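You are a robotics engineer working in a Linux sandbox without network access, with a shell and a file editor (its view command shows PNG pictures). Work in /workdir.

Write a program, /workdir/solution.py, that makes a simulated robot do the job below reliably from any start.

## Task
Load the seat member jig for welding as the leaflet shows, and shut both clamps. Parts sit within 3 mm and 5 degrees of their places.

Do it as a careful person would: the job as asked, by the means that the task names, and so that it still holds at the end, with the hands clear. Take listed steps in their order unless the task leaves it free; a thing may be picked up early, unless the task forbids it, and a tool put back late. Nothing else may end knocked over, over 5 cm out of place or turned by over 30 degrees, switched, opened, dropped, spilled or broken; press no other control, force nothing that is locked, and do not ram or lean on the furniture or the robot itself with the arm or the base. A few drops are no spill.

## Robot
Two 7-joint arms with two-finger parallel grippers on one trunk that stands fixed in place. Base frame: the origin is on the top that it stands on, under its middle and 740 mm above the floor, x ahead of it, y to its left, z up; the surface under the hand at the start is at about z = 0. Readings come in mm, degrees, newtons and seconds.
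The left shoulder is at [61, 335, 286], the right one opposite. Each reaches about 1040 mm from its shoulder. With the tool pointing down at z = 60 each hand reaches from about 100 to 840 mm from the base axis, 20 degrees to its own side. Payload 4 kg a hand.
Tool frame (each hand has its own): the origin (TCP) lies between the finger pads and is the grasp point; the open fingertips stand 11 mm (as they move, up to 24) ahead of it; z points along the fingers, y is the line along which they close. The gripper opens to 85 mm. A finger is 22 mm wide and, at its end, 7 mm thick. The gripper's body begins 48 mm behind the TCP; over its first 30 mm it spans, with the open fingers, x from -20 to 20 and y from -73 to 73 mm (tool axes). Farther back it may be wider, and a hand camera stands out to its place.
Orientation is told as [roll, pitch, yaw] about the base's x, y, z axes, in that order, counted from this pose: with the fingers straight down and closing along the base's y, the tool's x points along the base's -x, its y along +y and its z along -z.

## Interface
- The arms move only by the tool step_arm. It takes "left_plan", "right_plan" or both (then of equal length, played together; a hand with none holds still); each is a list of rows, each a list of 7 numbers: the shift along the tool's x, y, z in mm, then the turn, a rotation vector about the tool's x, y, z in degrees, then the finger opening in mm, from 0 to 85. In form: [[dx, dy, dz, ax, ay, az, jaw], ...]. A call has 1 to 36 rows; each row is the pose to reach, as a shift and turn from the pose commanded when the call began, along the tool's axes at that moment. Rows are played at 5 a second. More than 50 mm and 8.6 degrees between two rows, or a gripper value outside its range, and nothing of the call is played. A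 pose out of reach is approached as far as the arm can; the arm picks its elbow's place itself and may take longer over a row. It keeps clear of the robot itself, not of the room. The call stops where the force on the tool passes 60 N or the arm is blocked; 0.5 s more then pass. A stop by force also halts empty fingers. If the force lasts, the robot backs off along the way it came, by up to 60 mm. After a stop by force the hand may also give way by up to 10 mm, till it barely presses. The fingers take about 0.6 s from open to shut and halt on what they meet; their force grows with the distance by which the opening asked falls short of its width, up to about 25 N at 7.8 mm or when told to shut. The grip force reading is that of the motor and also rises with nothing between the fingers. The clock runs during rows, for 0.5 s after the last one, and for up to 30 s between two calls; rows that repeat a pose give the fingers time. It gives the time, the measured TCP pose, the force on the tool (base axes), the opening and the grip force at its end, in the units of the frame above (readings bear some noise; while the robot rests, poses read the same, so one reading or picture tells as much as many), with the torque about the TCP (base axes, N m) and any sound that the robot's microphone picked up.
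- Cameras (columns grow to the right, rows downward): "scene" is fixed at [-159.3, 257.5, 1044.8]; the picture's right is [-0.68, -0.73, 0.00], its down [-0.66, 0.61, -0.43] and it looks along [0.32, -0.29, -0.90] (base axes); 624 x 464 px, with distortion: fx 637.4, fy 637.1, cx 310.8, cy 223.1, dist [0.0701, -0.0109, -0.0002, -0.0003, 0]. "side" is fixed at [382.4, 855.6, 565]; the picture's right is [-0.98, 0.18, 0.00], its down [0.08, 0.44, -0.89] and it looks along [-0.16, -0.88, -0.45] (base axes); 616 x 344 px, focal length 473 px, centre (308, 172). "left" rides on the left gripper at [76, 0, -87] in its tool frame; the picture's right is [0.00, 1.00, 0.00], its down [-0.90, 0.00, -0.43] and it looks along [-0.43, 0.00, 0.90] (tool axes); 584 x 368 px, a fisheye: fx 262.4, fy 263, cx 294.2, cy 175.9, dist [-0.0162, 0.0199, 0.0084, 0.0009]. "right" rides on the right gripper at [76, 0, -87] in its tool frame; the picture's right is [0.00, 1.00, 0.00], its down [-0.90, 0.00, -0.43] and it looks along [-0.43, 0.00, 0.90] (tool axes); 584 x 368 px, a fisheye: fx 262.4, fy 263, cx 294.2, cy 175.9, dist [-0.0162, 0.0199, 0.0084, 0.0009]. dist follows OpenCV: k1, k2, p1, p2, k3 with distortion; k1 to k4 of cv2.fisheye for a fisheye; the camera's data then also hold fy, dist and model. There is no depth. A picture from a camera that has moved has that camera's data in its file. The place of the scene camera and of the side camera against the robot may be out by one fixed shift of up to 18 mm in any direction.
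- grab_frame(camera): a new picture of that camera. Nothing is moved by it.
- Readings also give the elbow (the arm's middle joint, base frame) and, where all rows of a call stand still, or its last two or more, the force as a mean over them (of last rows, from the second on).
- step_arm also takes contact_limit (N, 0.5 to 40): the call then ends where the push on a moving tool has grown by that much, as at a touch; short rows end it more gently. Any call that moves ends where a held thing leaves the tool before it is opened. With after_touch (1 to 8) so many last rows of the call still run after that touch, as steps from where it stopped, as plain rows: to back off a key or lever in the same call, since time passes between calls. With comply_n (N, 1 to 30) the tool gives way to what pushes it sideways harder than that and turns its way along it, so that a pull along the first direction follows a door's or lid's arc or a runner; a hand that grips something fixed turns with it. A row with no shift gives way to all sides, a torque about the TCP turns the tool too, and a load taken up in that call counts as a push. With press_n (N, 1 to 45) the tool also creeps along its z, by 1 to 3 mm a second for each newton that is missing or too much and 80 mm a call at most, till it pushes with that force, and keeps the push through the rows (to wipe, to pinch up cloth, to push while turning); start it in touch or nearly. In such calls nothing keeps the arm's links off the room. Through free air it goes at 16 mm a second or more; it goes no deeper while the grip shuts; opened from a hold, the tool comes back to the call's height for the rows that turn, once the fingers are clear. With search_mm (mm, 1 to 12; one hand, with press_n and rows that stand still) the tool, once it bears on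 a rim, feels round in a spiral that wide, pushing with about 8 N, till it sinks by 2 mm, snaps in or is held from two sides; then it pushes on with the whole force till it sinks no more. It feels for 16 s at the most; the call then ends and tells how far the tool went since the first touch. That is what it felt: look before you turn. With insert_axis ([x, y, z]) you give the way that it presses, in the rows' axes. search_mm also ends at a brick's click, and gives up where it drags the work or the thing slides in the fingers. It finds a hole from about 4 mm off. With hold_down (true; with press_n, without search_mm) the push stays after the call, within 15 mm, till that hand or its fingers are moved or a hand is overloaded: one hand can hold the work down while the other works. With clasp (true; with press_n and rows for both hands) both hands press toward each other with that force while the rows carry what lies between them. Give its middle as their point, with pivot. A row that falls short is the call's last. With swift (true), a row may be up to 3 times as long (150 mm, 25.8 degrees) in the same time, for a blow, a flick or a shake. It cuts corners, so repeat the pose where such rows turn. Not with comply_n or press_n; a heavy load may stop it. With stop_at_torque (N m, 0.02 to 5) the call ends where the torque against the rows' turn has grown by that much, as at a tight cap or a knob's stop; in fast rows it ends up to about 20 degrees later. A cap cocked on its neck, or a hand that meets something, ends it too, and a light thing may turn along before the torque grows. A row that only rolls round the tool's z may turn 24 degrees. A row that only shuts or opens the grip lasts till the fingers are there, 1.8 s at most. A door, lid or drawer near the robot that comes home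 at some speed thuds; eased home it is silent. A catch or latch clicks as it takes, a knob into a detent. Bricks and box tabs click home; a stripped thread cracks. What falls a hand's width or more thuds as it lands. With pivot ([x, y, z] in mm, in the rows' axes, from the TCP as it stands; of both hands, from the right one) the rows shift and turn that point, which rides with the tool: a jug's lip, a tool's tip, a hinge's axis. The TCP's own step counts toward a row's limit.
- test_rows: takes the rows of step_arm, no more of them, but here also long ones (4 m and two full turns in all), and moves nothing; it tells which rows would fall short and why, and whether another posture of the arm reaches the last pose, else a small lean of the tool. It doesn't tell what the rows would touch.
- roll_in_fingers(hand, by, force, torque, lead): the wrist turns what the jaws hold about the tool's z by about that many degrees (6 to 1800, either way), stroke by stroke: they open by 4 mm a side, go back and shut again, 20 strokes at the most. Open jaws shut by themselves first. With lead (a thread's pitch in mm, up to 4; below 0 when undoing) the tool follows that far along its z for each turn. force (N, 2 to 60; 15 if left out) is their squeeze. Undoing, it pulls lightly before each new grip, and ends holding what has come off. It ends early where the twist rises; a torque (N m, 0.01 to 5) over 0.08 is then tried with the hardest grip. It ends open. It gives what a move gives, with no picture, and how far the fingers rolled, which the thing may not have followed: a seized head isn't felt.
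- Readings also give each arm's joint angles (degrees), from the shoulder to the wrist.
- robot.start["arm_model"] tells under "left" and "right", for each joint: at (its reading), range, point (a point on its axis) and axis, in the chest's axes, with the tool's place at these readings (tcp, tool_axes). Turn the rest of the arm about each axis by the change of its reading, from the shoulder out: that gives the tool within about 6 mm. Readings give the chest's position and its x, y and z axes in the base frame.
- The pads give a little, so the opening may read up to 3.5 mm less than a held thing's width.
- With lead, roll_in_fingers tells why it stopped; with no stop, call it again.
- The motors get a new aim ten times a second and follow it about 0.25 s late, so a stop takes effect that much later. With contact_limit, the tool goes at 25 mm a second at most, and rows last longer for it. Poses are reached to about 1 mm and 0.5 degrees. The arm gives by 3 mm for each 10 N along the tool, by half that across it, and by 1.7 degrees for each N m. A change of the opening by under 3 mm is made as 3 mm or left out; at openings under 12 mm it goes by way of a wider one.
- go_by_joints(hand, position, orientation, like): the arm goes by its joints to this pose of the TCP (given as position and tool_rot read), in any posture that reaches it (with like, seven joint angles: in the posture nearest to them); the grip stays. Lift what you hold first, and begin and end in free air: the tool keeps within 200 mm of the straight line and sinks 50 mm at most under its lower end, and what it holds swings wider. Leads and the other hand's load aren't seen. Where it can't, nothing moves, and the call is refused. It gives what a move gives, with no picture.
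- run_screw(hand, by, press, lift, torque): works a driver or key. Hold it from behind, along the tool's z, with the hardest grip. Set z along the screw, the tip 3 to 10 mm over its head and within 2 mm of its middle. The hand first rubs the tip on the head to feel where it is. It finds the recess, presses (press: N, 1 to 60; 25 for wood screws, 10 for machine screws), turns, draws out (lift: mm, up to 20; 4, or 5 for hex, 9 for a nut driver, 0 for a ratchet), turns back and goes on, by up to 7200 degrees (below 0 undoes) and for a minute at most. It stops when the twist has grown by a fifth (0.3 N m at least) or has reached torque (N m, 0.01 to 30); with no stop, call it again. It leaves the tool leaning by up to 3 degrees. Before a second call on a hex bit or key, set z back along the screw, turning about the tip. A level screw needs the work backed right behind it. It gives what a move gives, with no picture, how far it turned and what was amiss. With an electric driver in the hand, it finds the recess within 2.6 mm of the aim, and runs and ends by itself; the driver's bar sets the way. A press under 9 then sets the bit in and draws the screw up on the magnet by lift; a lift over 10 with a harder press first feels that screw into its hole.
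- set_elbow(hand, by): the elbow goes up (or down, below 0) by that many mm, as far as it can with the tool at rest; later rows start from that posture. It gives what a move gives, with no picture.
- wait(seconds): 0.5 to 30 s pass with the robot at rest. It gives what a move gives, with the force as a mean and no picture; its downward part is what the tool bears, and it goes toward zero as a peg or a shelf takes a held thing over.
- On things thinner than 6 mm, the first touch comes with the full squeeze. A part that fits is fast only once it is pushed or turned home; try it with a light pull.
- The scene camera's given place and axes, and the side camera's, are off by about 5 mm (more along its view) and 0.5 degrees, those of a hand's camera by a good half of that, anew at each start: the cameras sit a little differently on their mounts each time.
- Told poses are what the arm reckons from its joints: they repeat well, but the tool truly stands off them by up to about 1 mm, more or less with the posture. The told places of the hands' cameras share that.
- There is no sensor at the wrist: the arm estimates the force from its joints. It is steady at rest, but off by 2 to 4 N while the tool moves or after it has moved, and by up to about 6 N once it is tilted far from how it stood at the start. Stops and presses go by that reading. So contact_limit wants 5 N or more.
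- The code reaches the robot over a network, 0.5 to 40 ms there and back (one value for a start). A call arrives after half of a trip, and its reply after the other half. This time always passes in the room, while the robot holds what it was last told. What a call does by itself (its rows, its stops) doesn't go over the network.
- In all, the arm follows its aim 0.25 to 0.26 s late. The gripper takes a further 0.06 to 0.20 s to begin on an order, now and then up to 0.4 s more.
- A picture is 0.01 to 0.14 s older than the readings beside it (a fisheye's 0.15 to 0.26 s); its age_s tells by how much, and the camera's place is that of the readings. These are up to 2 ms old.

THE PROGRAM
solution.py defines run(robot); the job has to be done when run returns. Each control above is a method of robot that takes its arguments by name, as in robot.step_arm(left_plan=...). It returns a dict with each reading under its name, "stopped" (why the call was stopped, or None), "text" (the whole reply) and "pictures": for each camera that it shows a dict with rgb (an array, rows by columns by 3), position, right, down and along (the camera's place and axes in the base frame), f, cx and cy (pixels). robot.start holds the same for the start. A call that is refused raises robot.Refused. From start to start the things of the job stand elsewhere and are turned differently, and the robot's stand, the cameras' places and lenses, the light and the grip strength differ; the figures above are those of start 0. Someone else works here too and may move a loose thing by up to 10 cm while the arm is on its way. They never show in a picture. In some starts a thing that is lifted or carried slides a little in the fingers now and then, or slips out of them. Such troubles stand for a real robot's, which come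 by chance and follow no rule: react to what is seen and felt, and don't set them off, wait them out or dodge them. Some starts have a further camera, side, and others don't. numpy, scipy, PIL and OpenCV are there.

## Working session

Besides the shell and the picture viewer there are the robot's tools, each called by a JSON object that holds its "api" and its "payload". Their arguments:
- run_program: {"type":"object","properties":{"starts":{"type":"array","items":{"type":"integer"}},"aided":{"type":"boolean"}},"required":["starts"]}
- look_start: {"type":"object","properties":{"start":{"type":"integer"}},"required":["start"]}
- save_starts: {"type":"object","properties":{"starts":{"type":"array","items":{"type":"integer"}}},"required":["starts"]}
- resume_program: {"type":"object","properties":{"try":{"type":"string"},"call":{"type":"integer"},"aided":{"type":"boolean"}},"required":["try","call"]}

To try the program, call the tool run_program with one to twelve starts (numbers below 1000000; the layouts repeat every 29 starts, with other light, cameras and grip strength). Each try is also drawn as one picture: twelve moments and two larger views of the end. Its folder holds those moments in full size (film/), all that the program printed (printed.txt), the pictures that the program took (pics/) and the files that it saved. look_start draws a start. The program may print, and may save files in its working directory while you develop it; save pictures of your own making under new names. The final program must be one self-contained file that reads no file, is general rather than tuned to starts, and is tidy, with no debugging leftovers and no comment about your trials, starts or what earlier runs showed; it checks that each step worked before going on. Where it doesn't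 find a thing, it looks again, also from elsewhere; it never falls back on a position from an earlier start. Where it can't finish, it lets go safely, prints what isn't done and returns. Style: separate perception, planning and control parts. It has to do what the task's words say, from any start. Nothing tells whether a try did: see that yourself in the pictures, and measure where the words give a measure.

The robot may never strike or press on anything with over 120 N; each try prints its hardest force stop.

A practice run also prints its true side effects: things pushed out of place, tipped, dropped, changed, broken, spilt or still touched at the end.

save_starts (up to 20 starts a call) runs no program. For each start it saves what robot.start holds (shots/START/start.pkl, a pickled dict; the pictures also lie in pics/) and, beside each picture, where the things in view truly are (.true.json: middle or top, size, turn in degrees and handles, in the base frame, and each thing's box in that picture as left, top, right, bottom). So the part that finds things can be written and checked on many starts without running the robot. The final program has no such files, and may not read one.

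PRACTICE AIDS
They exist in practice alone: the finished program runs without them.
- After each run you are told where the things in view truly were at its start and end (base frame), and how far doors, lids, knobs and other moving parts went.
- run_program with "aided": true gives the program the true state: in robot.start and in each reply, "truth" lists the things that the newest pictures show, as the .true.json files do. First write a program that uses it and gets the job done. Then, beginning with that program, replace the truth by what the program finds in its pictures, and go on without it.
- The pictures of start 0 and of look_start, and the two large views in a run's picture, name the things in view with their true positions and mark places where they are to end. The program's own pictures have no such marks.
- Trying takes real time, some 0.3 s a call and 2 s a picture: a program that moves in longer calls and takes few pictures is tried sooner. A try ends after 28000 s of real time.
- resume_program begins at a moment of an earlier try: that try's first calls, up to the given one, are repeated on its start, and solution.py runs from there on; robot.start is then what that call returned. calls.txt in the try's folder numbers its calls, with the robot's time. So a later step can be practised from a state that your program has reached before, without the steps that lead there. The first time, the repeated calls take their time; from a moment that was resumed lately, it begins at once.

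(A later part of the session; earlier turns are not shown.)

```bash
cd /workdir && cat dev/b1_views.py dev/b2_parts.py
```

```text
# =============================================================================
# Perception: pictures, fitting shapes to their edges, finding things
# =============================================================================

class View:
    """One picture, with its camera's geometry. mounts holds each camera's correction."""

    def __init__(self, camera, picture, mounts, tool=None, opening=JAW_OPEN):
        self.camera, self.mounts, self.tool = camera, mounts, tool
        self.gripper = None if tool is None else gripper_shape(round(opening))
        self.rgb = np.asarray(picture["rgb"], np.float32)
        self.lens = {key: picture.get(key) for key in ("f", "fy", "cx", "cy", "dist", "model")}
        self.told = np.eye(4)
        axes = np.column_stack([picture["right"], picture["down"], picture["along"]])
        self.told[:3, :3] = Rotation.from_matrix(axes).as_matrix()
        self.told[:3, 3] = picture["position"]
        self.tones = np.sqrt(self.rgb * 255 + 800)
        self.usable = self._usable_pixels()
        self.bare = self._bare_table()

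    @property
    def frame(self):
        return self.told @ twist(self.mounts.get(self.camera, np.zeros(6)))

    @property
    def eye(self):
        return self.frame[:3, 3]

    def project(self, points):
        """Pixel coordinates of points in the base frame; far outside for what is out of sight."""
        x, y, z = np.moveaxis(transform(inverse(self.frame), points), -1, 0)
        lens, k = self.lens, self.lens["dist"]
        if lens["model"] == "fisheye":
            radius = np.hypot(x, y) + 1e-9
            angle = np.minimum(np.arctan2(radius, z), 1.5)
            scale = angle * np.polyval([k[3], k[2], k[1], k[0], 1], angle ** 2) / radius
            a, b = x * scale, y * scale
        else:
            depth = np.maximum(z, np.hypot(x, y) / 1.5 + 1e-9)
            a, b = x / depth, y / depth
            if k is not None:
                r2 = a * a + b * b
                scale = np.polyval([k[4], k[1], k[0], 1], r2)
                a, b = (a * scale + 2 * k[2] * a * b + k[3] * (r2 + 2 * a * a),
                        b * scale + k[2] * (r2 + 2 * b * b) + 2 * k[3] * a * b)
        return np.stack([lens["f"] * a + lens["cx"], (lens["fy"] or lens["f"]) * b + lens["cy"]], -1)

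    def pixel_size(self, point):
        """How many mm one pixel spans at this point."""
        return np.linalg.norm(point - self.eye) / self.lens["f"]

    def sees(self, points):
        return sample(self.usable, self.project(points)) > 0.5

    def _usable_pixels(self):
        """1 inside the lens's circle and beside the hand's own fingers."""
        usable = np.zeros(self.rgb.shape[:2], np.uint8)
        usable[2:-2, 2:-2] = 1
        if self.lens["model"] == "fisheye":
            rows, columns = np.indices(usable.shape)
            usable[np.hypot(columns - self.lens["cx"], rows - self.lens["cy"]) > 1.06 * self.lens["f"]] = 0
        if self.gripper is not None:
            margin = 2 if self.camera in self.mounts else 20
            for solid in self.gripper.solids:
                if solid.high[2] > -50:
                    pixels = self.project(transform(self.tool, solid.edge_points(10)))
                    hull = cv2.convexHull(np.round(pixels).astype(np.int32))
                    cv2.fillConvexPoly(usable, hull, 0)
                    cv2.polylines(usable, [hull], True, 0, 2 * margin)
        return usable.astype(np.float32)

    def _bare_table(self):
        """From 0 on things to 1 on the bare green table top; metal that mirrors it is darker."""
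        logs = np.log(cv2.GaussianBlur(self.rgb, (0, 0), 0.6) + 20)
        red, green, blue = np.moveaxis(logs, -1, 0)
        greenness = np.minimum(green - red, green - blue + 0.15)
        like_table = (greenness > 0.15) & (green - blue < 0.33) & (green - blue > 0.05) & (self.usable > 0)
        if like_table.sum() < 500:
            return np.zeros_like(self.usable)
        by_colour = (greenness - np.median(greenness[like_table]) + 0.16) / 0.14
        by_brightness = (green - np.median(green[like_table]) + 0.5) / 0.2
        return np.clip(np.minimum(by_colour, by_brightness) + 0.5, 0, 1).astype(np.float32)


def sample(image, pixels, smooth=cv2.INTER_LINEAR):
    """The image's values at these pixel coordinates; 0 outside of it."""
    flat = np.reshape(pixels, (-1, 2)).astype(np.float32)
    padded = np.pad(flat, ((0, 512 - len(flat) % 512), (0, 0))).reshape(-1, 512, 2)
    values = cv2.remap(image, padded, None, smooth)
    return values.reshape(-1, *image.shape[2:])[:len(flat)].reshape(*np.shape(pixels)[:-1], *image.shape[2:])


def level_grid(corner, size, step, z=0.0):
    """Points of a level grid; its first index runs along y and its second along x."""
    x, y = np.meshgrid(corner[0] + step * np.arange(size[0]), corner[1] + step * np.arange(size[1]))
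    return np.stack([x, y, np.full_like(x, z, float)], -1)


@dataclass
class Edges:
    """A shape's outline in one view, and the picture's edges that were found beside it."""
    view: View
    points: np.ndarray
    normals: np.ndarray
    found: np.ndarray
    weights: np.ndarray
    is_rim: np.ndarray

    def misses(self, frame):
        return np.sum((self.found - self.view.project(transform(frame, self.points))) * self.normals, 1)


def find_edges(view, shape, frame, reach, hiders=()):
    """Look for the picture's edges up to reach pixels beside the shape's outline."""
    eye = view.eye
    chosen = shape.outline(transform(inverse(frame), eye))
    points = transform(frame, shape.points[chosen])
    visible = view.sees(points)
    for other, other_frame in hiders:
        back = inverse(other_frame)
        visible &= other.ray_entry(transform(back, eye), transform(back, points + 2 * unit(eye - points))) > 1
    chosen, points = chosen[visible], points[visible]
    pixels = view.project(points)
    along = unit(view.project(points + 0.5 * shape.tangents[chosen] @ frame[:3, :3].T) - pixels)
    normals = np.c_[-along[:, 1], along[:, 0]]
    steps = np.arange(-reach - 1, reach + 1.01, 0.25)
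    lines = pixels[:, None] + normals[:, None] * steps[:, None]
    profile = np.mean([sample(view.tones, lines + k * along[:, None], cv2.INTER_CUBIC) for k in (-1, 0, 1)], 0)
    contrast = np.linalg.norm(profile[:, 6:] - profile[:, :-6], axis=2)
    before, here, after, steps = contrast[:, :-2], contrast[:, 1:-1], contrast[:, 2:], steps[4:-4]
    merit = np.where((here > before) & (here >= after), here * np.exp(-(steps / reach) ** 2), 0)
    best = np.arange(len(merit)), merit.argmax(1)
    bend = np.minimum(before[best] - 2 * here[best] + after[best], -1e-6)
    offsets = steps[best[1]] + np.clip(0.125 * (before[best] - after[best]) / bend, -0.25, 0.25)
    weights = np.where(merit[best] > 0, np.clip((here[best] - 4) / 8, 0, 1), 0)
    return Edges(view, shape.points[chosen], normals, pixels + normals * offsets[:, None], weights,
                 shape.is_rim[chosen])


def twist_rates(edges, frame, about):
    """How fast each outline point crosses its edge as the shape shifts and turns in the frame about."""
    points = transform(frame, edges.points)
    pixels = edges.view.project(points)
    rates = np.column_stack([np.sum((edges.view.project(points + 0.1 * axis) - pixels) * edges.normals, 1) / 0.1
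                             for axis in about[:3, :3].T])
    return np.hstack([rates, np.radians(np.cross(transform(inverse(about), points), rates))])


ON_TABLE = np.array([20.0, 20.0, 1e-3, 1e-3, 1e-3, 20.0])
MOUNT_DOUBT = np.array([4.0, 4.0, 4.0, 0.35, 0.35, 0.35])
EDGE_DOUBT = 2.0


def fit_shape(views, shape, frame, reaches, doubt=ON_TABLE, axes=None, hiders=(), calibrate=()):
    """Move the shape till its outline lies on the pictures' edges.

    doubt tells how far it may shift along and turn about the frame axes (by default
    the base's axes at its middle). The mounts of the cameras named in calibrate are
    fitted along with it.
    """
    axes = pose(transform(frame, shape.middle)) if axes is None else axes
    mounts = views[0].mounts
    placed = lambda values: axes @ twist(values[:6]) @ inverse(axes) @ frame
    values = np.concatenate([np.zeros(6)] + [mounts.get(camera, np.zeros(6)) for camera in calibrate])
    stiffness = (EDGE_DOUBT / np.concatenate(
        [doubt] + [MOUNT_DOUBT * (1 if camera in HANDS else 2.5) for camera in calibrate])) ** 2
    for reach in reaches:
        now, blocks = placed(values), []
        for view in views:
            edges = find_edges(view, shape, now, reach, hiders)
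            rates = np.zeros((len(edges.points), len(values)))
            rates[:, :6] = twist_rates(edges, now, axes)
            if view.camera in calibrate:
                first = 6 + 6 * calibrate.index(view.camera)
                rates[:, first:first + 6] = -twist_rates(edges, now, view.frame)
            blocks.append((rates, edges.misses(now), edges.weights))
        rates, misses, weights = (np.concatenate(column) for column in zip(*blocks))
        step = np.zeros(len(values))
        for spread in reach * np.array([1.0, 0.6, 0.4, 0.3, 0.25, 0.25]):
            robust = weights / (1 + ((misses - rates @ step) / spread) ** 2)
            step = np.linalg.solve(rates.T @ (rates * robust[:, None]) + np.diag(stiffness),
                                   rates.T @ (robust * misses) - stiffness * values)
        values = values + step
        for index, camera in enumerate(calibrate):
            mounts[camera] = values[6 + 6 * index:12 + 6 * index]
    return placed(values)


def edge_support(views, shape, frame, hiders=()):
    """The share of the shape's visible outline and rims that lies on edges; the worse of the two counts more."""
    found = [find_edges(view, shape, frame, 2.5, hiders) for view in views]
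    slack = lambda edges: np.hypot(1.0, 0.45 / edges.view.pixel_size(frame[:3, 3]))
    hits = np.concatenate([edges.weights * np.exp(-(edges.misses(frame) / slack(edges)) ** 2) for edges in found])
    is_rim = np.concatenate([edges.is_rim for edges in found])
    if len(hits) < 12:
        return 0.0
    shares = [hits[group].mean() for group in (is_rim, ~is_rim) if group.sum() >= 6]
    return float(0.6 * min(shares) + 0.4 * np.mean(shares))


def spot_jig(views):
    """The jig's rough pose, from its blue plate and its yellow label and blocks; None if unseen."""
    step, corner, half = 5.0, (-300.0, -1000.0), 45
    grid = level_grid(corner, (280, 400), step, PLATE_TOP)
    blue, yellow, weight = (np.zeros(grid.shape[:2], np.float32) for _ in range(3))
    for view in views:
        pixels = view.project(grid)
        red_, green_, blue_ = np.moveaxis(np.log(sample(view.rgb, pixels) + 20), -1, 0)
        seen = sample(view.usable, pixels)
        blue += seen * ((blue_ - red_ > 0.3) & (blue_ - green_ > 0.15))
        yellow += seen * ((red_ - blue_ > 0.6) & (green_ - blue_ > 0.45))
        weight += seen
    blue, yellow = blue / np.maximum(weight, 1), yellow / np.maximum(weight, 1)
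    best = (0.0, None)
    around = level_grid((-half * step,) * 2, (2 * half + 1,) * 2, step)
    for yaw in range(0, 360, 3):
        x, y, _ = np.moveaxis(transform(pose(rpy=(0, 0, -yaw)), around), -1, 0)
        plate, rim = (abs(x) < 205) & (abs(y) < 65), (abs(x) < 220) & (abs(y) < 80)
        label = (abs(x) < 75) & (abs(y + 51) < 9)
        blocks = (abs(abs(x) - PIVOT_X) < 23) & (abs(y) < 22)
        mean = lambda mask: (mask / mask.sum()).astype(np.float32)
        score = (cv2.filter2D(blue, -1, mean(plate & ~label & ~blocks) - mean(rim & ~plate))
                 + cv2.filter2D(yellow, -1, 0.5 * mean(label) + 0.3 * mean(blocks) - 0.8 * mean(plate)))
        if score.max() > best[0]:
            x, y, _ = grid[np.unravel_index(score.argmax(), score.shape)]
            best = (score.max(), pose((x, y, 0), (0, 0, yaw)))
    return best[1] if best[0] > 0.4 else None


class Plan:
    """A level patch of cells, on which views and shapes are laid out as seen from an eye."""

    def __init__(self, centre, half, step, z):
        self.step, self.z, self.size = step, z, 2 * int(half / step) + 1
        self.corner = np.asarray(centre[:2]) - step * (self.size // 2)
        self.cells = level_grid(self.corner, (self.size, self.size), step, z)

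    def shadow(self, shape, frame, eye):
        """1 on the cells that the eye sees in line with the shape."""
        mask = np.zeros((self.size, self.size), np.uint8)
        for solid in shape.solids:
            sight = transform(frame, solid.corners) - eye
            spots = eye[:2] + sight[:, :2] * (self.z - eye[2]) / np.minimum(sight[:, 2:], -10)
            cv2.fillConvexPoly(mask, cv2.convexHull(np.int32(8 * (spots - self.corner) / self.step)), 1, shift=3)
        return mask

    def evidence(self, view, known):
        """1 where the view shows a thing, -1 where it shows bare table; and where it can tell."""
        pixels = view.project(self.cells)
        told = sample(view.usable, pixels)
        for shape, frame in known:
            told *= 1 - cv2.dilate(self.shadow(shape, frame, view.eye), np.ones((3, 3)))
        return (1 - 2 * sample(view.bare, pixels)) * told, told


def match_silhouettes(plan, layers, kind, lie, count):
    """The best few rough poses of a part on the plan. layers pairs each eye with its evidence."""
    centre = plan.cells[plan.size // 2, plan.size // 2]
    radius = kind.shape.radius
    stamp = Plan(centre, 1.15 * radius + 4 * plan.step, plan.step, plan.z)
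    yaws = np.linspace(0, kind.period if lie == UPRIGHT else 360, int(kind.period * radius / plan.step / 90) + 4,
                       endpoint=False)
    scores = np.zeros((len(yaws), plan.size, plan.size), np.float32)
    for score, yaw in zip(scores, yaws):
        for eye, evidence in layers:
            body = stamp.shadow(kind.shape, kind.resting(lie, *centre[:2], yaw), eye)
            inner, outer = body - cv2.erode(body, np.ones((5, 5))), cv2.dilate(body, np.ones((5, 5))) - body
            kernel = 0.2 * body / body.sum() + 0.3 * inner / inner.sum() - 0.5 * outer / max(outer.sum(), 1)
            score += cv2.filter2D(evidence, -1, kernel.astype(np.float32), borderType=cv2.BORDER_CONSTANT)
    width = max(3, int(radius / plan.step / 2))
    peaks = np.argwhere((scores == ndimage.maximum_filter(scores, (len(yaws) // 8 + 2, width, width), mode="wrap"))
                        & (scores > 0.25 * len(layers)))
    peaks = peaks[np.argsort(-scores[tuple(peaks.T)])[:count]]
    return [(scores[k, row, column] / len(layers), kind.resting(lie, *plan.cells[row, column, :2], yaws[k]))
            for k, row, column in peaks]


def best_views(views, point, known, count):
    """The views that show a place most sharply and from above."""
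    def merit(view):
        clear = all(shape.ray_entry(transform(inverse(frame), view.eye), transform(inverse(frame), point[None]))[0] > 1
                    for shape, frame in known)
        around = point + np.array([direction(angle) for angle in range(0, 360, 45)]) * 25
        return clear * view.sees(around).mean() ** 2 * unit(view.eye - point)[2] ** 2 / view.pixel_size(point)
    merits = np.array([merit(view) for view in views])
    return [views[k] for k in np.argsort(-merits)[:count] if merits[k] > 0.3 * merits.max()]


def has_its_colour(views, kind, frame):
    """Whether the thing at this pose is golden or grey, as its kind should be."""
    points = transform(frame, 0.7 * (kind.shape.points - kind.shape.middle) + kind.shape.middle)
    colours = np.vstack([sample(view.rgb, view.project(points))[view.sees(points)] for view in views])
    if not len(colours):
        return False
    red, green, blue = np.log(colours + 20).T
    golden = np.mean((red - blue > 0.35) & (green - blue > 0.25))
    coloured = np.mean(abs(red - blue) > 0.45)
    return golden > 0.3 if kind.golden else coloured < 0.4


SURE = 0.5


@dataclass(eq=False)
class Sighting:
    """A part that was seen lying on the table, and how well it fitted the pictures."""
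    kind: Kind
    lie: tuple
    frame: np.ndarray
    score: float

    @property
    def middle(self):
        return transform(self.frame, self.kind.shape.middle)


def inspect_place(views, kind, lie, centre, spread, known):
    """The best fit of a part that lies within spread of a place; None if there is none."""
    height = transform(kind.resting(lie, 0, 0, 0), kind.shape.middle)[2]
    views = best_views(views, np.r_[centre[:2], height], known, 4)
    if not views:
        return None
    plan = Plan(centre, spread + 1.2 * kind.shape.radius, 0.7 + kind.shape.radius / 45, height)
    layers = [(view.eye, plan.evidence(view, known)[0]) for view in views]
    sightings = []
    for match, rough in match_silhouettes(plan, layers, kind, lie, 1 + 3 * kind.period // 360):
        frame = fit_shape(views, kind.shape, rough, (5, 3, 2, 2), hiders=known)
        if has_its_colour(views, kind, frame):
            support = edge_support(views, kind.shape, frame, known)
            sightings.append(Sighting(kind, lie, frame, 0.35 * match + 0.65 * support))
    return max(sightings, key=lambda sighting: sighting.score, default=None)


def find_parts(views, kind, lies, centre, spread, known, wanted=1):
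    """Up to so many parts of a kind that the views show on the table within spread of a place."""
    plan = Plan(centre, spread + kind.shape.radius, 2 + kind.shape.radius / 40, 5.0)
    total, weight = np.zeros((2, plan.size, plan.size), np.float32)
    for view in views:
        evidence, told = plan.evidence(view, known)
        sight = view.eye - plan.cells
        trust = np.float32((sight[..., 2] / np.linalg.norm(sight, axis=2)) ** 4 * view.lens["f"] / sight[..., 2])
        total += trust * evidence
        weight += trust * told
    overhead = [(np.r_[centre[:2], 1e5], total / (weight + 0.02))]
    places, sightings = [], []
    roughs = [found for lie in lies for found in match_silhouettes(plan, overhead, kind, lie, 60)]
    for _, rough in sorted(roughs, key=lambda found: -found[0]):
        place = transform(rough, kind.shape.middle)
        taken = places + [sighting.middle for sighting in sightings]
        if np.linalg.norm((place - centre)[:2]) > spread or any(np.linalg.norm(place - other) < 20 for other in taken):
            continue
        places.append(place)
        fits = filter(None, (inspect_place(views, kind, lie, place, 20, known) for lie in lies))
        best = max(fits, key=lambda sighting: sighting.score, default=None)
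        if best and best.score > SURE and all(np.linalg.norm(best.middle - other.middle) > 15 for other in sightings):
            sightings.append(best)
        if len(sightings) == wanted or len(places) == wanted + 5:
            break
    return sightings


def is_hidden(view, kind, frame, known):
    """Whether other things hide much of a part from this view."""
    seen, in_picture = (len(find_edges(view, kind.shape, frame, 2, hiders).points) for hiders in (known, ()))
    return seen <= 0.6 * in_picture


def confirm_part(view, part, known):
    """The part's pose from close by; None if the view shows that it is no longer where it was seen."""
    if is_hidden(view, part.kind, part.frame, known):
        return part.frame
    frame = fit_shape([view], part.kind.shape, part.frame, (8, 5, 3, 2), hiders=known)
    distance, angle = separation(part.frame, frame)
    in_place = distance < 6 and angle < 10 and edge_support([view], part.kind.shape, frame, known) > 0.35
    return frame if in_place else None


IN_FINGERS = np.array([0.5, 0.4, 4.0, 0.7, 2.0, 0.7])
GRIPPED = np.array([8.0, 0.4, 1e-3, 1e-3, 1e-3, 0.7])
ON_PINS = np.array([2.0, 2.0, 2.0, 2.0, 2.0, 10.0])
ON_PIVOT = np.array([0.3, 0.3, 0.3, 1e-3, 10.0, 1e-3])


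def fit_gripped(view, kind, frame, known):
    """The pose of a part that the fingers have just shut on; None if it isn't near where it is expected."""
    if is_hidden(view, kind, frame, known):
        return frame
    axes = pose(transform(frame, kind.shape.middle), (0, 0, heading(view.tool[:3, 1]) - 90))
    frame = fit_shape([view], kind.shape, frame, (7, 4, 3, 2), GRIPPED, axes, known)
    return frame if edge_support([view], kind.shape, frame, known) > 0.25 else None


def fit_held(view, kind, held):
    """A held part's pose in the tool's frame, where it may have slid down or tipped; and the fit's support."""
    axes = pose(transform(view.tool, (0, 0, 17)), (0, 0, heading(view.tool[:3, 1]) - 90))
    fits = []
    for drop, tip in itertools.product((0, 4, 8, -4), (0, -8, 8)):
        guess = axes @ twist((0, 0, -drop, 0, tip, 0)) @ inverse(axes) @ view.tool @ held
        frame = fit_shape([view], kind.shape, guess, (6, 4, 3, 2), IN_FINGERS, axes)
        fits.append((edge_support([view], kind.shape, frame) - 0.07 * np.count_nonzero((drop, tip)), frame))
    support, frame = max(fits, key=lambda fit: fit[0])
    return inverse(view.tool) @ frame, support


def fit_seated(views, kind, goal, known):
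    """The pose of a part that should sit at this goal; and the fit's support."""
    frame = fit_shape(views, kind.shape, goal, (5, 3, 2, 2), ON_PINS, hiders=known)
    return frame, edge_support(views, kind.shape, frame, known)


def fit_lever(views, mount, known):
    """How far a clamp's lever stands open; and the fit's support."""
    fits = []
    for angle in range(0, 100, 8):
        frame = fit_shape(views, LEVER, mount @ pose(rpy=(0, angle, 0)), (6, 4, 2), ON_PIVOT, mount, known)
        fits.append((edge_support(views, LEVER, frame, known), twist_of(inverse(mount) @ frame)[4]))
    return max(fits)[::-1]


def is_gone(views, part):
    """Whether the views show bare table where a part lay."""
    points = transform(part.frame, 0.8 * (part.kind.shape.points - part.kind.shape.middle) + part.kind.shape.middle)
    bare = np.concatenate([sample(view.bare, view.project(points))[view.sees(points)] for view in views])
    return len(bare) > len(points) / 2 and bare.mean() > 0.7
```

```bash
cd /workdir && cat dev/b3_room.py dev/b4_scene.py dev/c2_grasps.py dev/c3_clamps.py dev/lg.py
```

```text
class Room:
    """How high things may stand over each cell of the table, carved out of the pictures.

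    Where a camera sees bare table, the whole ray is free. What no ray has freed counts
    as taken, up to the height above which nothing on the table reaches.
    """
    STEP, CEILING = 5.0, 280.0
    CORNER, SIZE = np.array([-250.0, -850.0]), (260, 350)

    def __init__(self):
        self.cells = level_grid(self.CORNER, self.SIZE, self.STEP)
        self.heights = np.full(self.cells.shape[:2], self.CEILING)
        self._field = None

    def carve(self, view):
        free = cv2.erode(((view.bare > 0.85) * view.usable).astype(np.float32), np.ones((2, 2)))
        for z in np.arange(0, min(self.CEILING, view.eye[2] - 40), 10.0):
            taken = self.heights > z
            seen = sample(free, view.project(self.cells[taken] + z * UP)) > 0.9
            self.heights[taken] = np.where(seen, z, self.heights[taken])
        self._field = None

    def hand_over(self, shape, frame, margin):
        """Free the cells under a thing that is known by its shape from now on."""
        outline = (transform(frame, shape.corners)[:, :2] - self.CORNER) / self.STEP
        covered = np.zeros(self.heights.shape, np.uint8)
        cv2.fillConvexPoly(covered, cv2.convexHull(np.round(outline).astype(np.int32)), 1)
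        self.heights[ndimage.distance_transform_edt(covered == 0) * self.STEP <= margin] = 0
        self._field = None

    def distance(self, points):
        """From each point to the nearest thing that is known only by its height."""
        if self._field is None:
            heights = ndimage.grey_opening(self.heights, size=3)
            levels = np.arange(0, self.CEILING + 60, self.STEP)
            free = levels[:, None, None] >= heights
            self._field = (ndimage.distance_transform_edt(free) * self.STEP - self.STEP / 2).astype(np.float32)
        index = np.c_[points[:, 2], points[:, 1] - self.CORNER[1], points[:, 0] - self.CORNER[0]] / self.STEP
        return ndimage.map_coordinates(self._field, index.T, order=1, mode="nearest")


class Scene:
    """What is known of the work place: the jig, its clamps, the parts and the room."""

    def __init__(self):
        self.room = Room()
        self.jig = None
        self.clamps = dict.fromkeys(CLAMP_SIDES, CLAMP_OPEN)
        self.loose, self.seated = [], {}
        self.jig_views = []

    def mount(self, clamp):
        return self.jig @ clamp_mount(CLAMP_SIDES[clamp])

    def lever(self, clamp):
        return self.mount(clamp) @ pose(rpy=(0, self.clamps[clamp], 0))

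    def on_jig(self, without=None):
        """The levers and the seated parts, as pairs of shape and pose."""
        return ([(LEVER, self.lever(clamp)) for clamp in self.clamps if clamp != without]
                + [(seat.kind.shape, frame) for seat, frame in self.seated.items() if seat is not without])

    def known(self, without=None):
        """All things that are known by their shapes, apart from one sighting, seat or clamp."""
        things = [(TRUNK, np.eye(4))]
        if self.jig is not None:
            things += [(JIG, self.jig)] + self.on_jig(without)
        return things + [(part.kind.shape, part.frame) for part in self.loose if part is not without]

    def space(self, without=None):
        return Space(self.room, self.known(without))

    def find_jig(self, views):
        """Look for the jig in these views; tells whether it was found."""
        self.jig = spot_jig(views)
        if self.jig is None:
            return False
        self.jig_views = []
        self.refine_jig(views, (10, 8, 6, 4, 3, 2))
        if edge_support(views, JIG, self.jig, self.on_jig()) < 0.45:
            self.jig = None
            views[0].mounts.clear()
            return False
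        for shape, frame in [(JIG, self.jig), (Shape(TRUNK_FOOT), np.eye(4))] + self.on_jig():
            self.room.hand_over(shape, frame, 15)
        return True

    def refine_jig(self, views, reaches=(5, 4, 3, 2, 2)):
        """Fit the jig, and the cameras' mounts with it, to these views and to the earlier ones."""
        self.jig_views += views
        cameras = tuple({view.camera: None for view in self.jig_views})
        self.jig = fit_shape(self.jig_views, JIG, self.jig, reaches, hiders=self.on_jig(), calibrate=cameras)

    def add_loose(self, parts):
        for part in parts:
            self.loose.append(part)
            self.room.hand_over(part.kind.shape, part.frame, 15)

    def lacking(self, kind):
        """How many parts of a kind are neither seated nor seen on the table."""
        return (sum(seat.kind is kind and seat not in self.seated for seat in SEATS)
                - sum(part.kind is kind for part in self.loose))

    def find_lacking(self, views, centre, spread, any_lie=False):
        """Bring the list of loose parts up to date with these views of a region."""
        self.loose = [part for part in self.loose if not is_gone(views, part)]
        for kind in (CHANNEL, BRIDGE, ANGLE, NUT):
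            if self.lacking(kind) > 0:
                lies = kind.lies if any_lie else kind.lies[:1]
                self.add_loose(find_parts(views, kind, lies, centre, spread, self.known(), self.lacking(kind)))


MAX_TILT = 58.0
HOVER = 55.0
TIGHTEST = -0.9
SQUARE, ASKEW = (0,), tuple(range(-36, 46, 9))


def holds(kind, frame, goal):
    """Ways to hold a part on its way from one pose to another, as (cost, load)."""
    ups = np.array([frame[2, :3], goal[2, :3]])
    for grip in kind.grips:
        axis, low, high = np.eye(3)[grip.axis], np.array(grip.low, float), np.array(grip.high, float)
        if abs(ups @ axis).max() > 0.35:
            continue
        centre, size = (low + high) / 2, (high - low) * (1 - axis)
        face = np.array(list(itertools.product(*(np.arange(0.5 - side / 2, side / 2) if side else [0.0]
                                                 for side in size))))
        tip, shifts = fingertip_reach(grip.width), np.arange(-18.0, 18.1, 1.5)
        for turn, lift in itertools.product(range(0, 360, 6), (2.0, 4.5, 8.0, 15.0)):
            z = Rotation.from_rotvec(turn * axis, degrees=True).apply(-UP)
            x = np.cross(axis, z)
            tilts = np.degrees(np.arccos(np.clip(-ups @ z, -1, 1)))
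            if tilts.max() > MAX_TILT:
                continue
            depths = np.min([(abs(up) @ size / 2 - lift + up @ x * shifts - abs(up @ x) * PAD_HALF_WIDTH) / -(up @ z)
                             for up in ups], 0)
            covered = (abs(face @ x - shifts[:, None]) < PAD_HALF_WIDTH) & (face @ z < depths[:, None])
            area = covered.sum(1) + 1e-3
            off_centre = np.linalg.norm(np.cross(covered @ face / area[:, None], ups[1]), axis=1)
            costs = 250 / area + off_centre / 2
            best = costs.argmin()
            if area[best] < 35:
                continue
            for sense in (1, -1):
                tool = np.eye(4)
                tool[:3] = np.column_stack([sense * x, sense * axis, z,
                                            centre + shifts[best] * x + (depths[best] - tip) * z])
                yield costs[best] + grip.penalty + tilts.mean() / 9 + lift / 8, Load(kind, grip, inverse(tool))


def between(first, second, count=6):
    """Tool poses on a straight line, all turned like the first."""
    return [shifted(first, share * (second - first)[:3, 3]) for share in np.linspace(0, 1, count)]


@dataclass
class Transfer:
    """How a part gets from where it lies to a goal, which it enters from entry mm above."""
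    load: Load
    gap: float
    hover: np.ndarray
    pick: np.ndarray
    goal: np.ndarray
    entry: float

    @property
    def lifted(self):
        return shifted(self.hover, 5 * UP)

    @property
    def place(self):
        return self.goal @ inverse(self.load.held)

    @property
    def above(self):
        return shifted(self.place, (self.entry + self.load.margin + 2) * UP)

    def resembles(self, other):
        return sum(sum(separation(a, b)) for a, b in ((self.pick, other.pick), (self.place, other.place))) < 25


def release_opening(grip):
    return max(grip.width + 7, 13.0)


def placing_clearance(space, load, goal, entry):
    """How clear the hand stays as it lowers a part to its goal, lets go and rises again."""
    place = goal @ inverse(load.held)
    tools = between(place, shifted(place, (entry + load.margin) * UP), 4)
    return min(space.hand_clearance(tools, load.grip.width),
               space.adding(load.kind.shape, goal).hand_clearance(tools, release_opening(load.grip)))


def strain(spare):
    """The cost of a posture that has so many degrees to spare."""
    return np.where(spare > 1, np.maximum(0, 14 - spare) / 3, np.inf)


def placings(reach, space, load, goals, entry):
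    """The goals that a held part can be put at, as (cost, how far the wrist is wound there, goal)."""
    for goal in goals:
        place = goal @ inverse(load.held)
        _, _, wound, spare = reach.posture(np.array([place, shifted(place, (entry + load.margin + 2) * UP)]))
        if spare.min() > 1 and space.forearm_clearance(reach, [place]) > 0:
            clearance = placing_clearance(space, load, goal, entry)
            if clearance >= 0:
                yield strain(spare.min()) + max(0, 1.5 - clearance), wound[0], goal


def picking_ways(space, load, frame, pick, width):
    """Clear ways to come down on a part and lift it, as (cost, gap between the fingers, hover pose)."""
    with_part = space.adding(load.kind.shape, frame)
    gaps = [min(width + slack, JAW_OPEN) for slack in (22, 12)]
    if max(with_part.hand_clearance([pick], gap) for gap in gaps) < TIGHTEST:
        return
    for way in [UP] if -pick[2, 2] > 0.999 else [-pick[:3, 2], UP]:
        hover = shifted(pick, HOVER * way)
        lifting = between(pick, shifted(hover, 5 * UP))
        if space.load_clearance(lifting[1:], load) > 1:
            shut = space.hand_clearance(lifting, width)
            for extra, gap in zip((0, 2), gaps):
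                clearance = min(shut, with_part.hand_clearance(between(pick, hover), gap))
                if clearance >= TIGHTEST:
                    yield extra + max(0, 4 - clearance) + 6 * max(0, -clearance), gap, hover


def transfers(reach, space, part, goals, entry, wound_now, skews=SQUARE):
    """An arm's ways to take a part to one of the goals, as (cost, transfer), best first.

    skews lists by how much the fingers may stand askew to the part's faces.
    """
    middle, order, queue, places = pose(part.middle), itertools.count(), [], {}
    turned = np.array([middle @ pose(rpy=(0, 0, skew)) @ inverse(middle) @ part.frame for skew in skews])
    for cost, load in holds(part.kind, part.frame, goals[0]):
        picks = turned @ inverse(load.held)
        _, _, wounds, spares = reach.posture(picks)
        for skew, pick, wound, extra in zip(skews, picks, wounds, strain(spares)):
            extra += min(abs(skew), 15) / 5 + abs(wound - wound_now) / 300
            heapq.heappush(queue, (cost + extra, next(order), (load, skew, pick, wound)))
    while queue and np.isfinite(queue[0][0]):
        cost, _, option = heapq.heappop(queue)
        if isinstance(option, Transfer):
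            yield cost, option
            continue
        load, skew, pick, wound = option
        ways = picking_ways(space, load, part.frame, pick, load.grip.width * abs(direction(skew)).sum())
        way = min((way for way in ways if reach.spare(way[2]) > 1), key=lambda way: way[0], default=None)
        if way is None or space.forearm_clearance(reach, [pick]) < 0:
            continue
        cost += 0 if space.in_sight(transform(pick, HAND_EYE), part.middle) else 1.5
        if load not in places:
            places[load] = list(placings(reach, space, load, goals, entry))
        for extra, place_wound, goal in places[load]:
            total = cost + way[0] + extra + abs(place_wound - wound) / 150
            heapq.heappush(queue, (total, next(order), Transfer(load, way[1], way[2], pick, goal, entry)))


def free_spots(space, reaches, jig, kind, near):
    """Places before the jig with room to set a part down and take it anew, the handiest first."""
    spots = transform(jig, level_grid((-360, -260), (34, 9), 20.0, 4.0).reshape(-1, 3))
    room = np.min([space.distance(spots + z * UP, 200.0) for z in (0, 60)], 0) - kind.shape.radius
    tools = lambda reach: np.array([tool_pose(spot + 25 * UP, (0, 0, heading(reach.shoulder - spot))) for spot in spots])
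    spare = np.max([reach.posture(tools(reach))[3] for reach in reaches], 0)
    costs = np.linalg.norm(spots - near, axis=1) / 50 + np.maximum(60 - room, 0) / 6 + np.maximum(20 - spare, 0) / 3
    chosen = []
    for k in np.argsort(costs):
        roomy = room[k] > -0.4 * kind.shape.radius and spots[k, 0] > 60
        if roomy and all(np.linalg.norm(spots[k] - other) > 70 for other in chosen):
            chosen.append(spots[k])
    return chosen


def parking_goals(kind, lie, spot):
    return [kind.resting(lie, *spot[:2], yaw) for yaw in range(0, 360, 30)]


def better_lies(kind, frame):
    """The ways of resting that bring a part nearer to upright, or keep it so; the best first."""
    lean = lambda lie: -pose(rpy=lie)[2, 2]
    return [lie for lie in sorted(kind.lies, key=lean) if lie == UPRIGHT or lean(lie) < -frame[2, 2] - 0.3]


HANDLE_GRIP, HANDLE_GAP = 72.0, 42.0


@dataclass
class Stroke:
    """How a hand swings a clamp's handle: it grips along the pivot's axis, and leans less or more on the way."""
    mount: np.ndarray
    start: float
    leans: tuple
    turn: int

    def tool(self, angle):
        lean = np.interp(angle, (0, self.start), self.leans[::-1])
        tool = self.mount @ pose(rpy=(0, lean, 0)) @ pose(rpy=(0, 0, self.turn)) @ FINGERS_DOWN
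        tool[:3, 3] = transform(self.mount @ pose(rpy=(0, angle, 0)), HANDLE_GRIP * UP) - 11 * tool[:3, 2]
        return tool

    def backed_off(self, angle):
        tool = self.tool(angle)
        return shifted(tool, -HOVER * tool[:3, 2])

    def path(self, reach, first, last):
        angles = np.linspace(first, last, int(abs(first - last) / 4) + 2)
        path = np.array([reach.stance(self.tool(angle)) for angle in angles])
        path[:, 5] = np.unwrap(path[:, 5], period=360)
        return path


def strokes(reach, space, mount, start):
    """An arm's ways to swing a handle from this angle till it is shut, as (cost, stroke), best first."""
    options, angles = [], np.linspace(start, 0, 7)
    for first, last, turn in itertools.product(range(-40, 41, 10), range(-40, 41, 10), (0, 180)):
        stroke = Stroke(mount, start, (first, last), turn)
        tools = [stroke.backed_off(start)] + [stroke.tool(angle) for angle in angles] + [stroke.backed_off(0)]
        _, _, wound, spare = reach.posture(np.array(tools))
        if spare.min() > 1 and abs(np.diff(wound)).max() < 90:
            cost = (abs(first - 30) + abs(last) + max(0, last - first)) / 10 + max(0, 14 - spare.min()) / 3
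            options.append((cost + abs(wound).max() / 150, stroke, tools))
    for cost, stroke, tools in sorted(options, key=lambda option: option[0]):
        levers = [mount @ pose(rpy=(0, angle, 0)) for angle in (start, *angles, 0)]
        if space.forearm_clearance(reach, tools) > 0 and all(
                space.adding(LEVER, lever).hand_clearance([tool], HANDLE_GAP) > 0 for tool, lever in zip(tools, levers)):
            yield cost, stroke
import sys,time;sys.path.insert(0,'/workdir/dev')
from util import *
import subprocess
subprocess.run('cd /workdir/dev; cat a_models.py b1_views.py b2_parts.py b3_room.py b4_scene.py c1_routes.py c2_grasps.py $(ls c3_*.py 2>/dev/null) d_control.py e_job.py > core.py',shell=True)
exec(open('/workdir/dev/core.py').read())
np.set_printoptions(precision=2,suppress=True,linewidth=200)
KINDS={k.name:k for k in (CHANNEL,NUT,ANGLE,BRIDGE)}
def getlog(run):
    L=pickle.load(open(run if run.endswith('.pkl') else f'/workdir/runs/{run}/log.pkl','rb'))
    for l in L: l['pic']['rgb']=cv2.imdecode(l['pic']['rgb'],1)
    return L
def mkview(l,mounts=None): return View(l['cam'],l['pic'],l['mounts'] if mounts is None else mounts,l['tool'],l['width'] or 85)
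def draw(v,things,z=2,crop=None,text=''):
    im=cv2.resize(gam(v.rgb.astype(np.uint8)[:,:,::-1],.75),None,fx=z,fy=z,interpolation=cv2.INTER_CUBIC)
    for (shape,f),c in zip(things,[(0,0,255),(255,0,255),(0,255,255),(255,255,0)]*3):
        P=transform(f,shape.points[shape.outline(transform(inverse(f),v.eye))])
        for p in v.project(P): cv2.circle(im,tuple(((p+.5)*z*8-4).astype(int)),7,c,-1,cv2.LINE_AA,3)
    if crop is not None:
        c,hw,hh=crop;u=((v.project(c)+.5)*z).astype(int);pad=2000
        im=np.pad(im,((hh,hh),(hw,hw),(0,0)))[np.clip(u[1],0,im.shape[0]):,np.clip(u[0],0,im.shape[1]):][:2*hh,:2*hw].copy()
    cv2.putText(im,text,(5,15),0,.5,(0,255,255));return im
def things_of(l):
    T=l['truth'] or [];return T['things'] if isinstance(T,dict) else T
if __name__=='__main__':
    L=getlog(sys.argv[1]);ims=[];z=float(sys.argv[2])
    for n in map(int,sys.argv[3:]):
        l=L[n];v=mkview(l);th=[]
        if 'seen' in l: th.append((KINDS[l['kind']].shape,l['seen']))
        if 'held1' in l: th.append((KINDS[l['kind']].shape,l['tool']@l['held1']))
        ims.append(draw(v,th,z,text=f"#{n} {l['tag']}"))
    cv2.imwrite('/workdir/pics/a.png',tile(ims,max(1,int(1800/584/z))))
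def rebuild(L,n,s):
    l=L[n];sc=Scene();sc.jig=l['jig'];sc.clamps=l['clamps']
    rooms=[x['room'] for x in L[:n+1] if x.get('room') is not None]
    if rooms: sc.room.heights=rooms[-1].astype(float)
    else:
        for x in L[:n]:
            if 'survey' in x['tag'] or 'find_jig' in x['tag']: sc.room.carve(mkview(x,l['mounts']))
        for shape, frame in [(JIG, sc.jig), (Shape(TRUNK_FOOT), np.eye(4))] + sc.on_jig(): sc.room.hand_over(shape, frame, 15)
        for x in L[:n+1]:
            for k,f in x['loose'] or []: sc.room.hand_over(KINDS[k].shape,f,15)
    sc.loose=[Sighting(KINDS[k],UPRIGHT,f,1) for k,f in l['loose']];sc.seated={st:l['seated'][st.name] for st in SEATS if st.name in l['seated']}
    st=start(s%29);return sc,{h:Reach(st,h) for h in HANDS}
```

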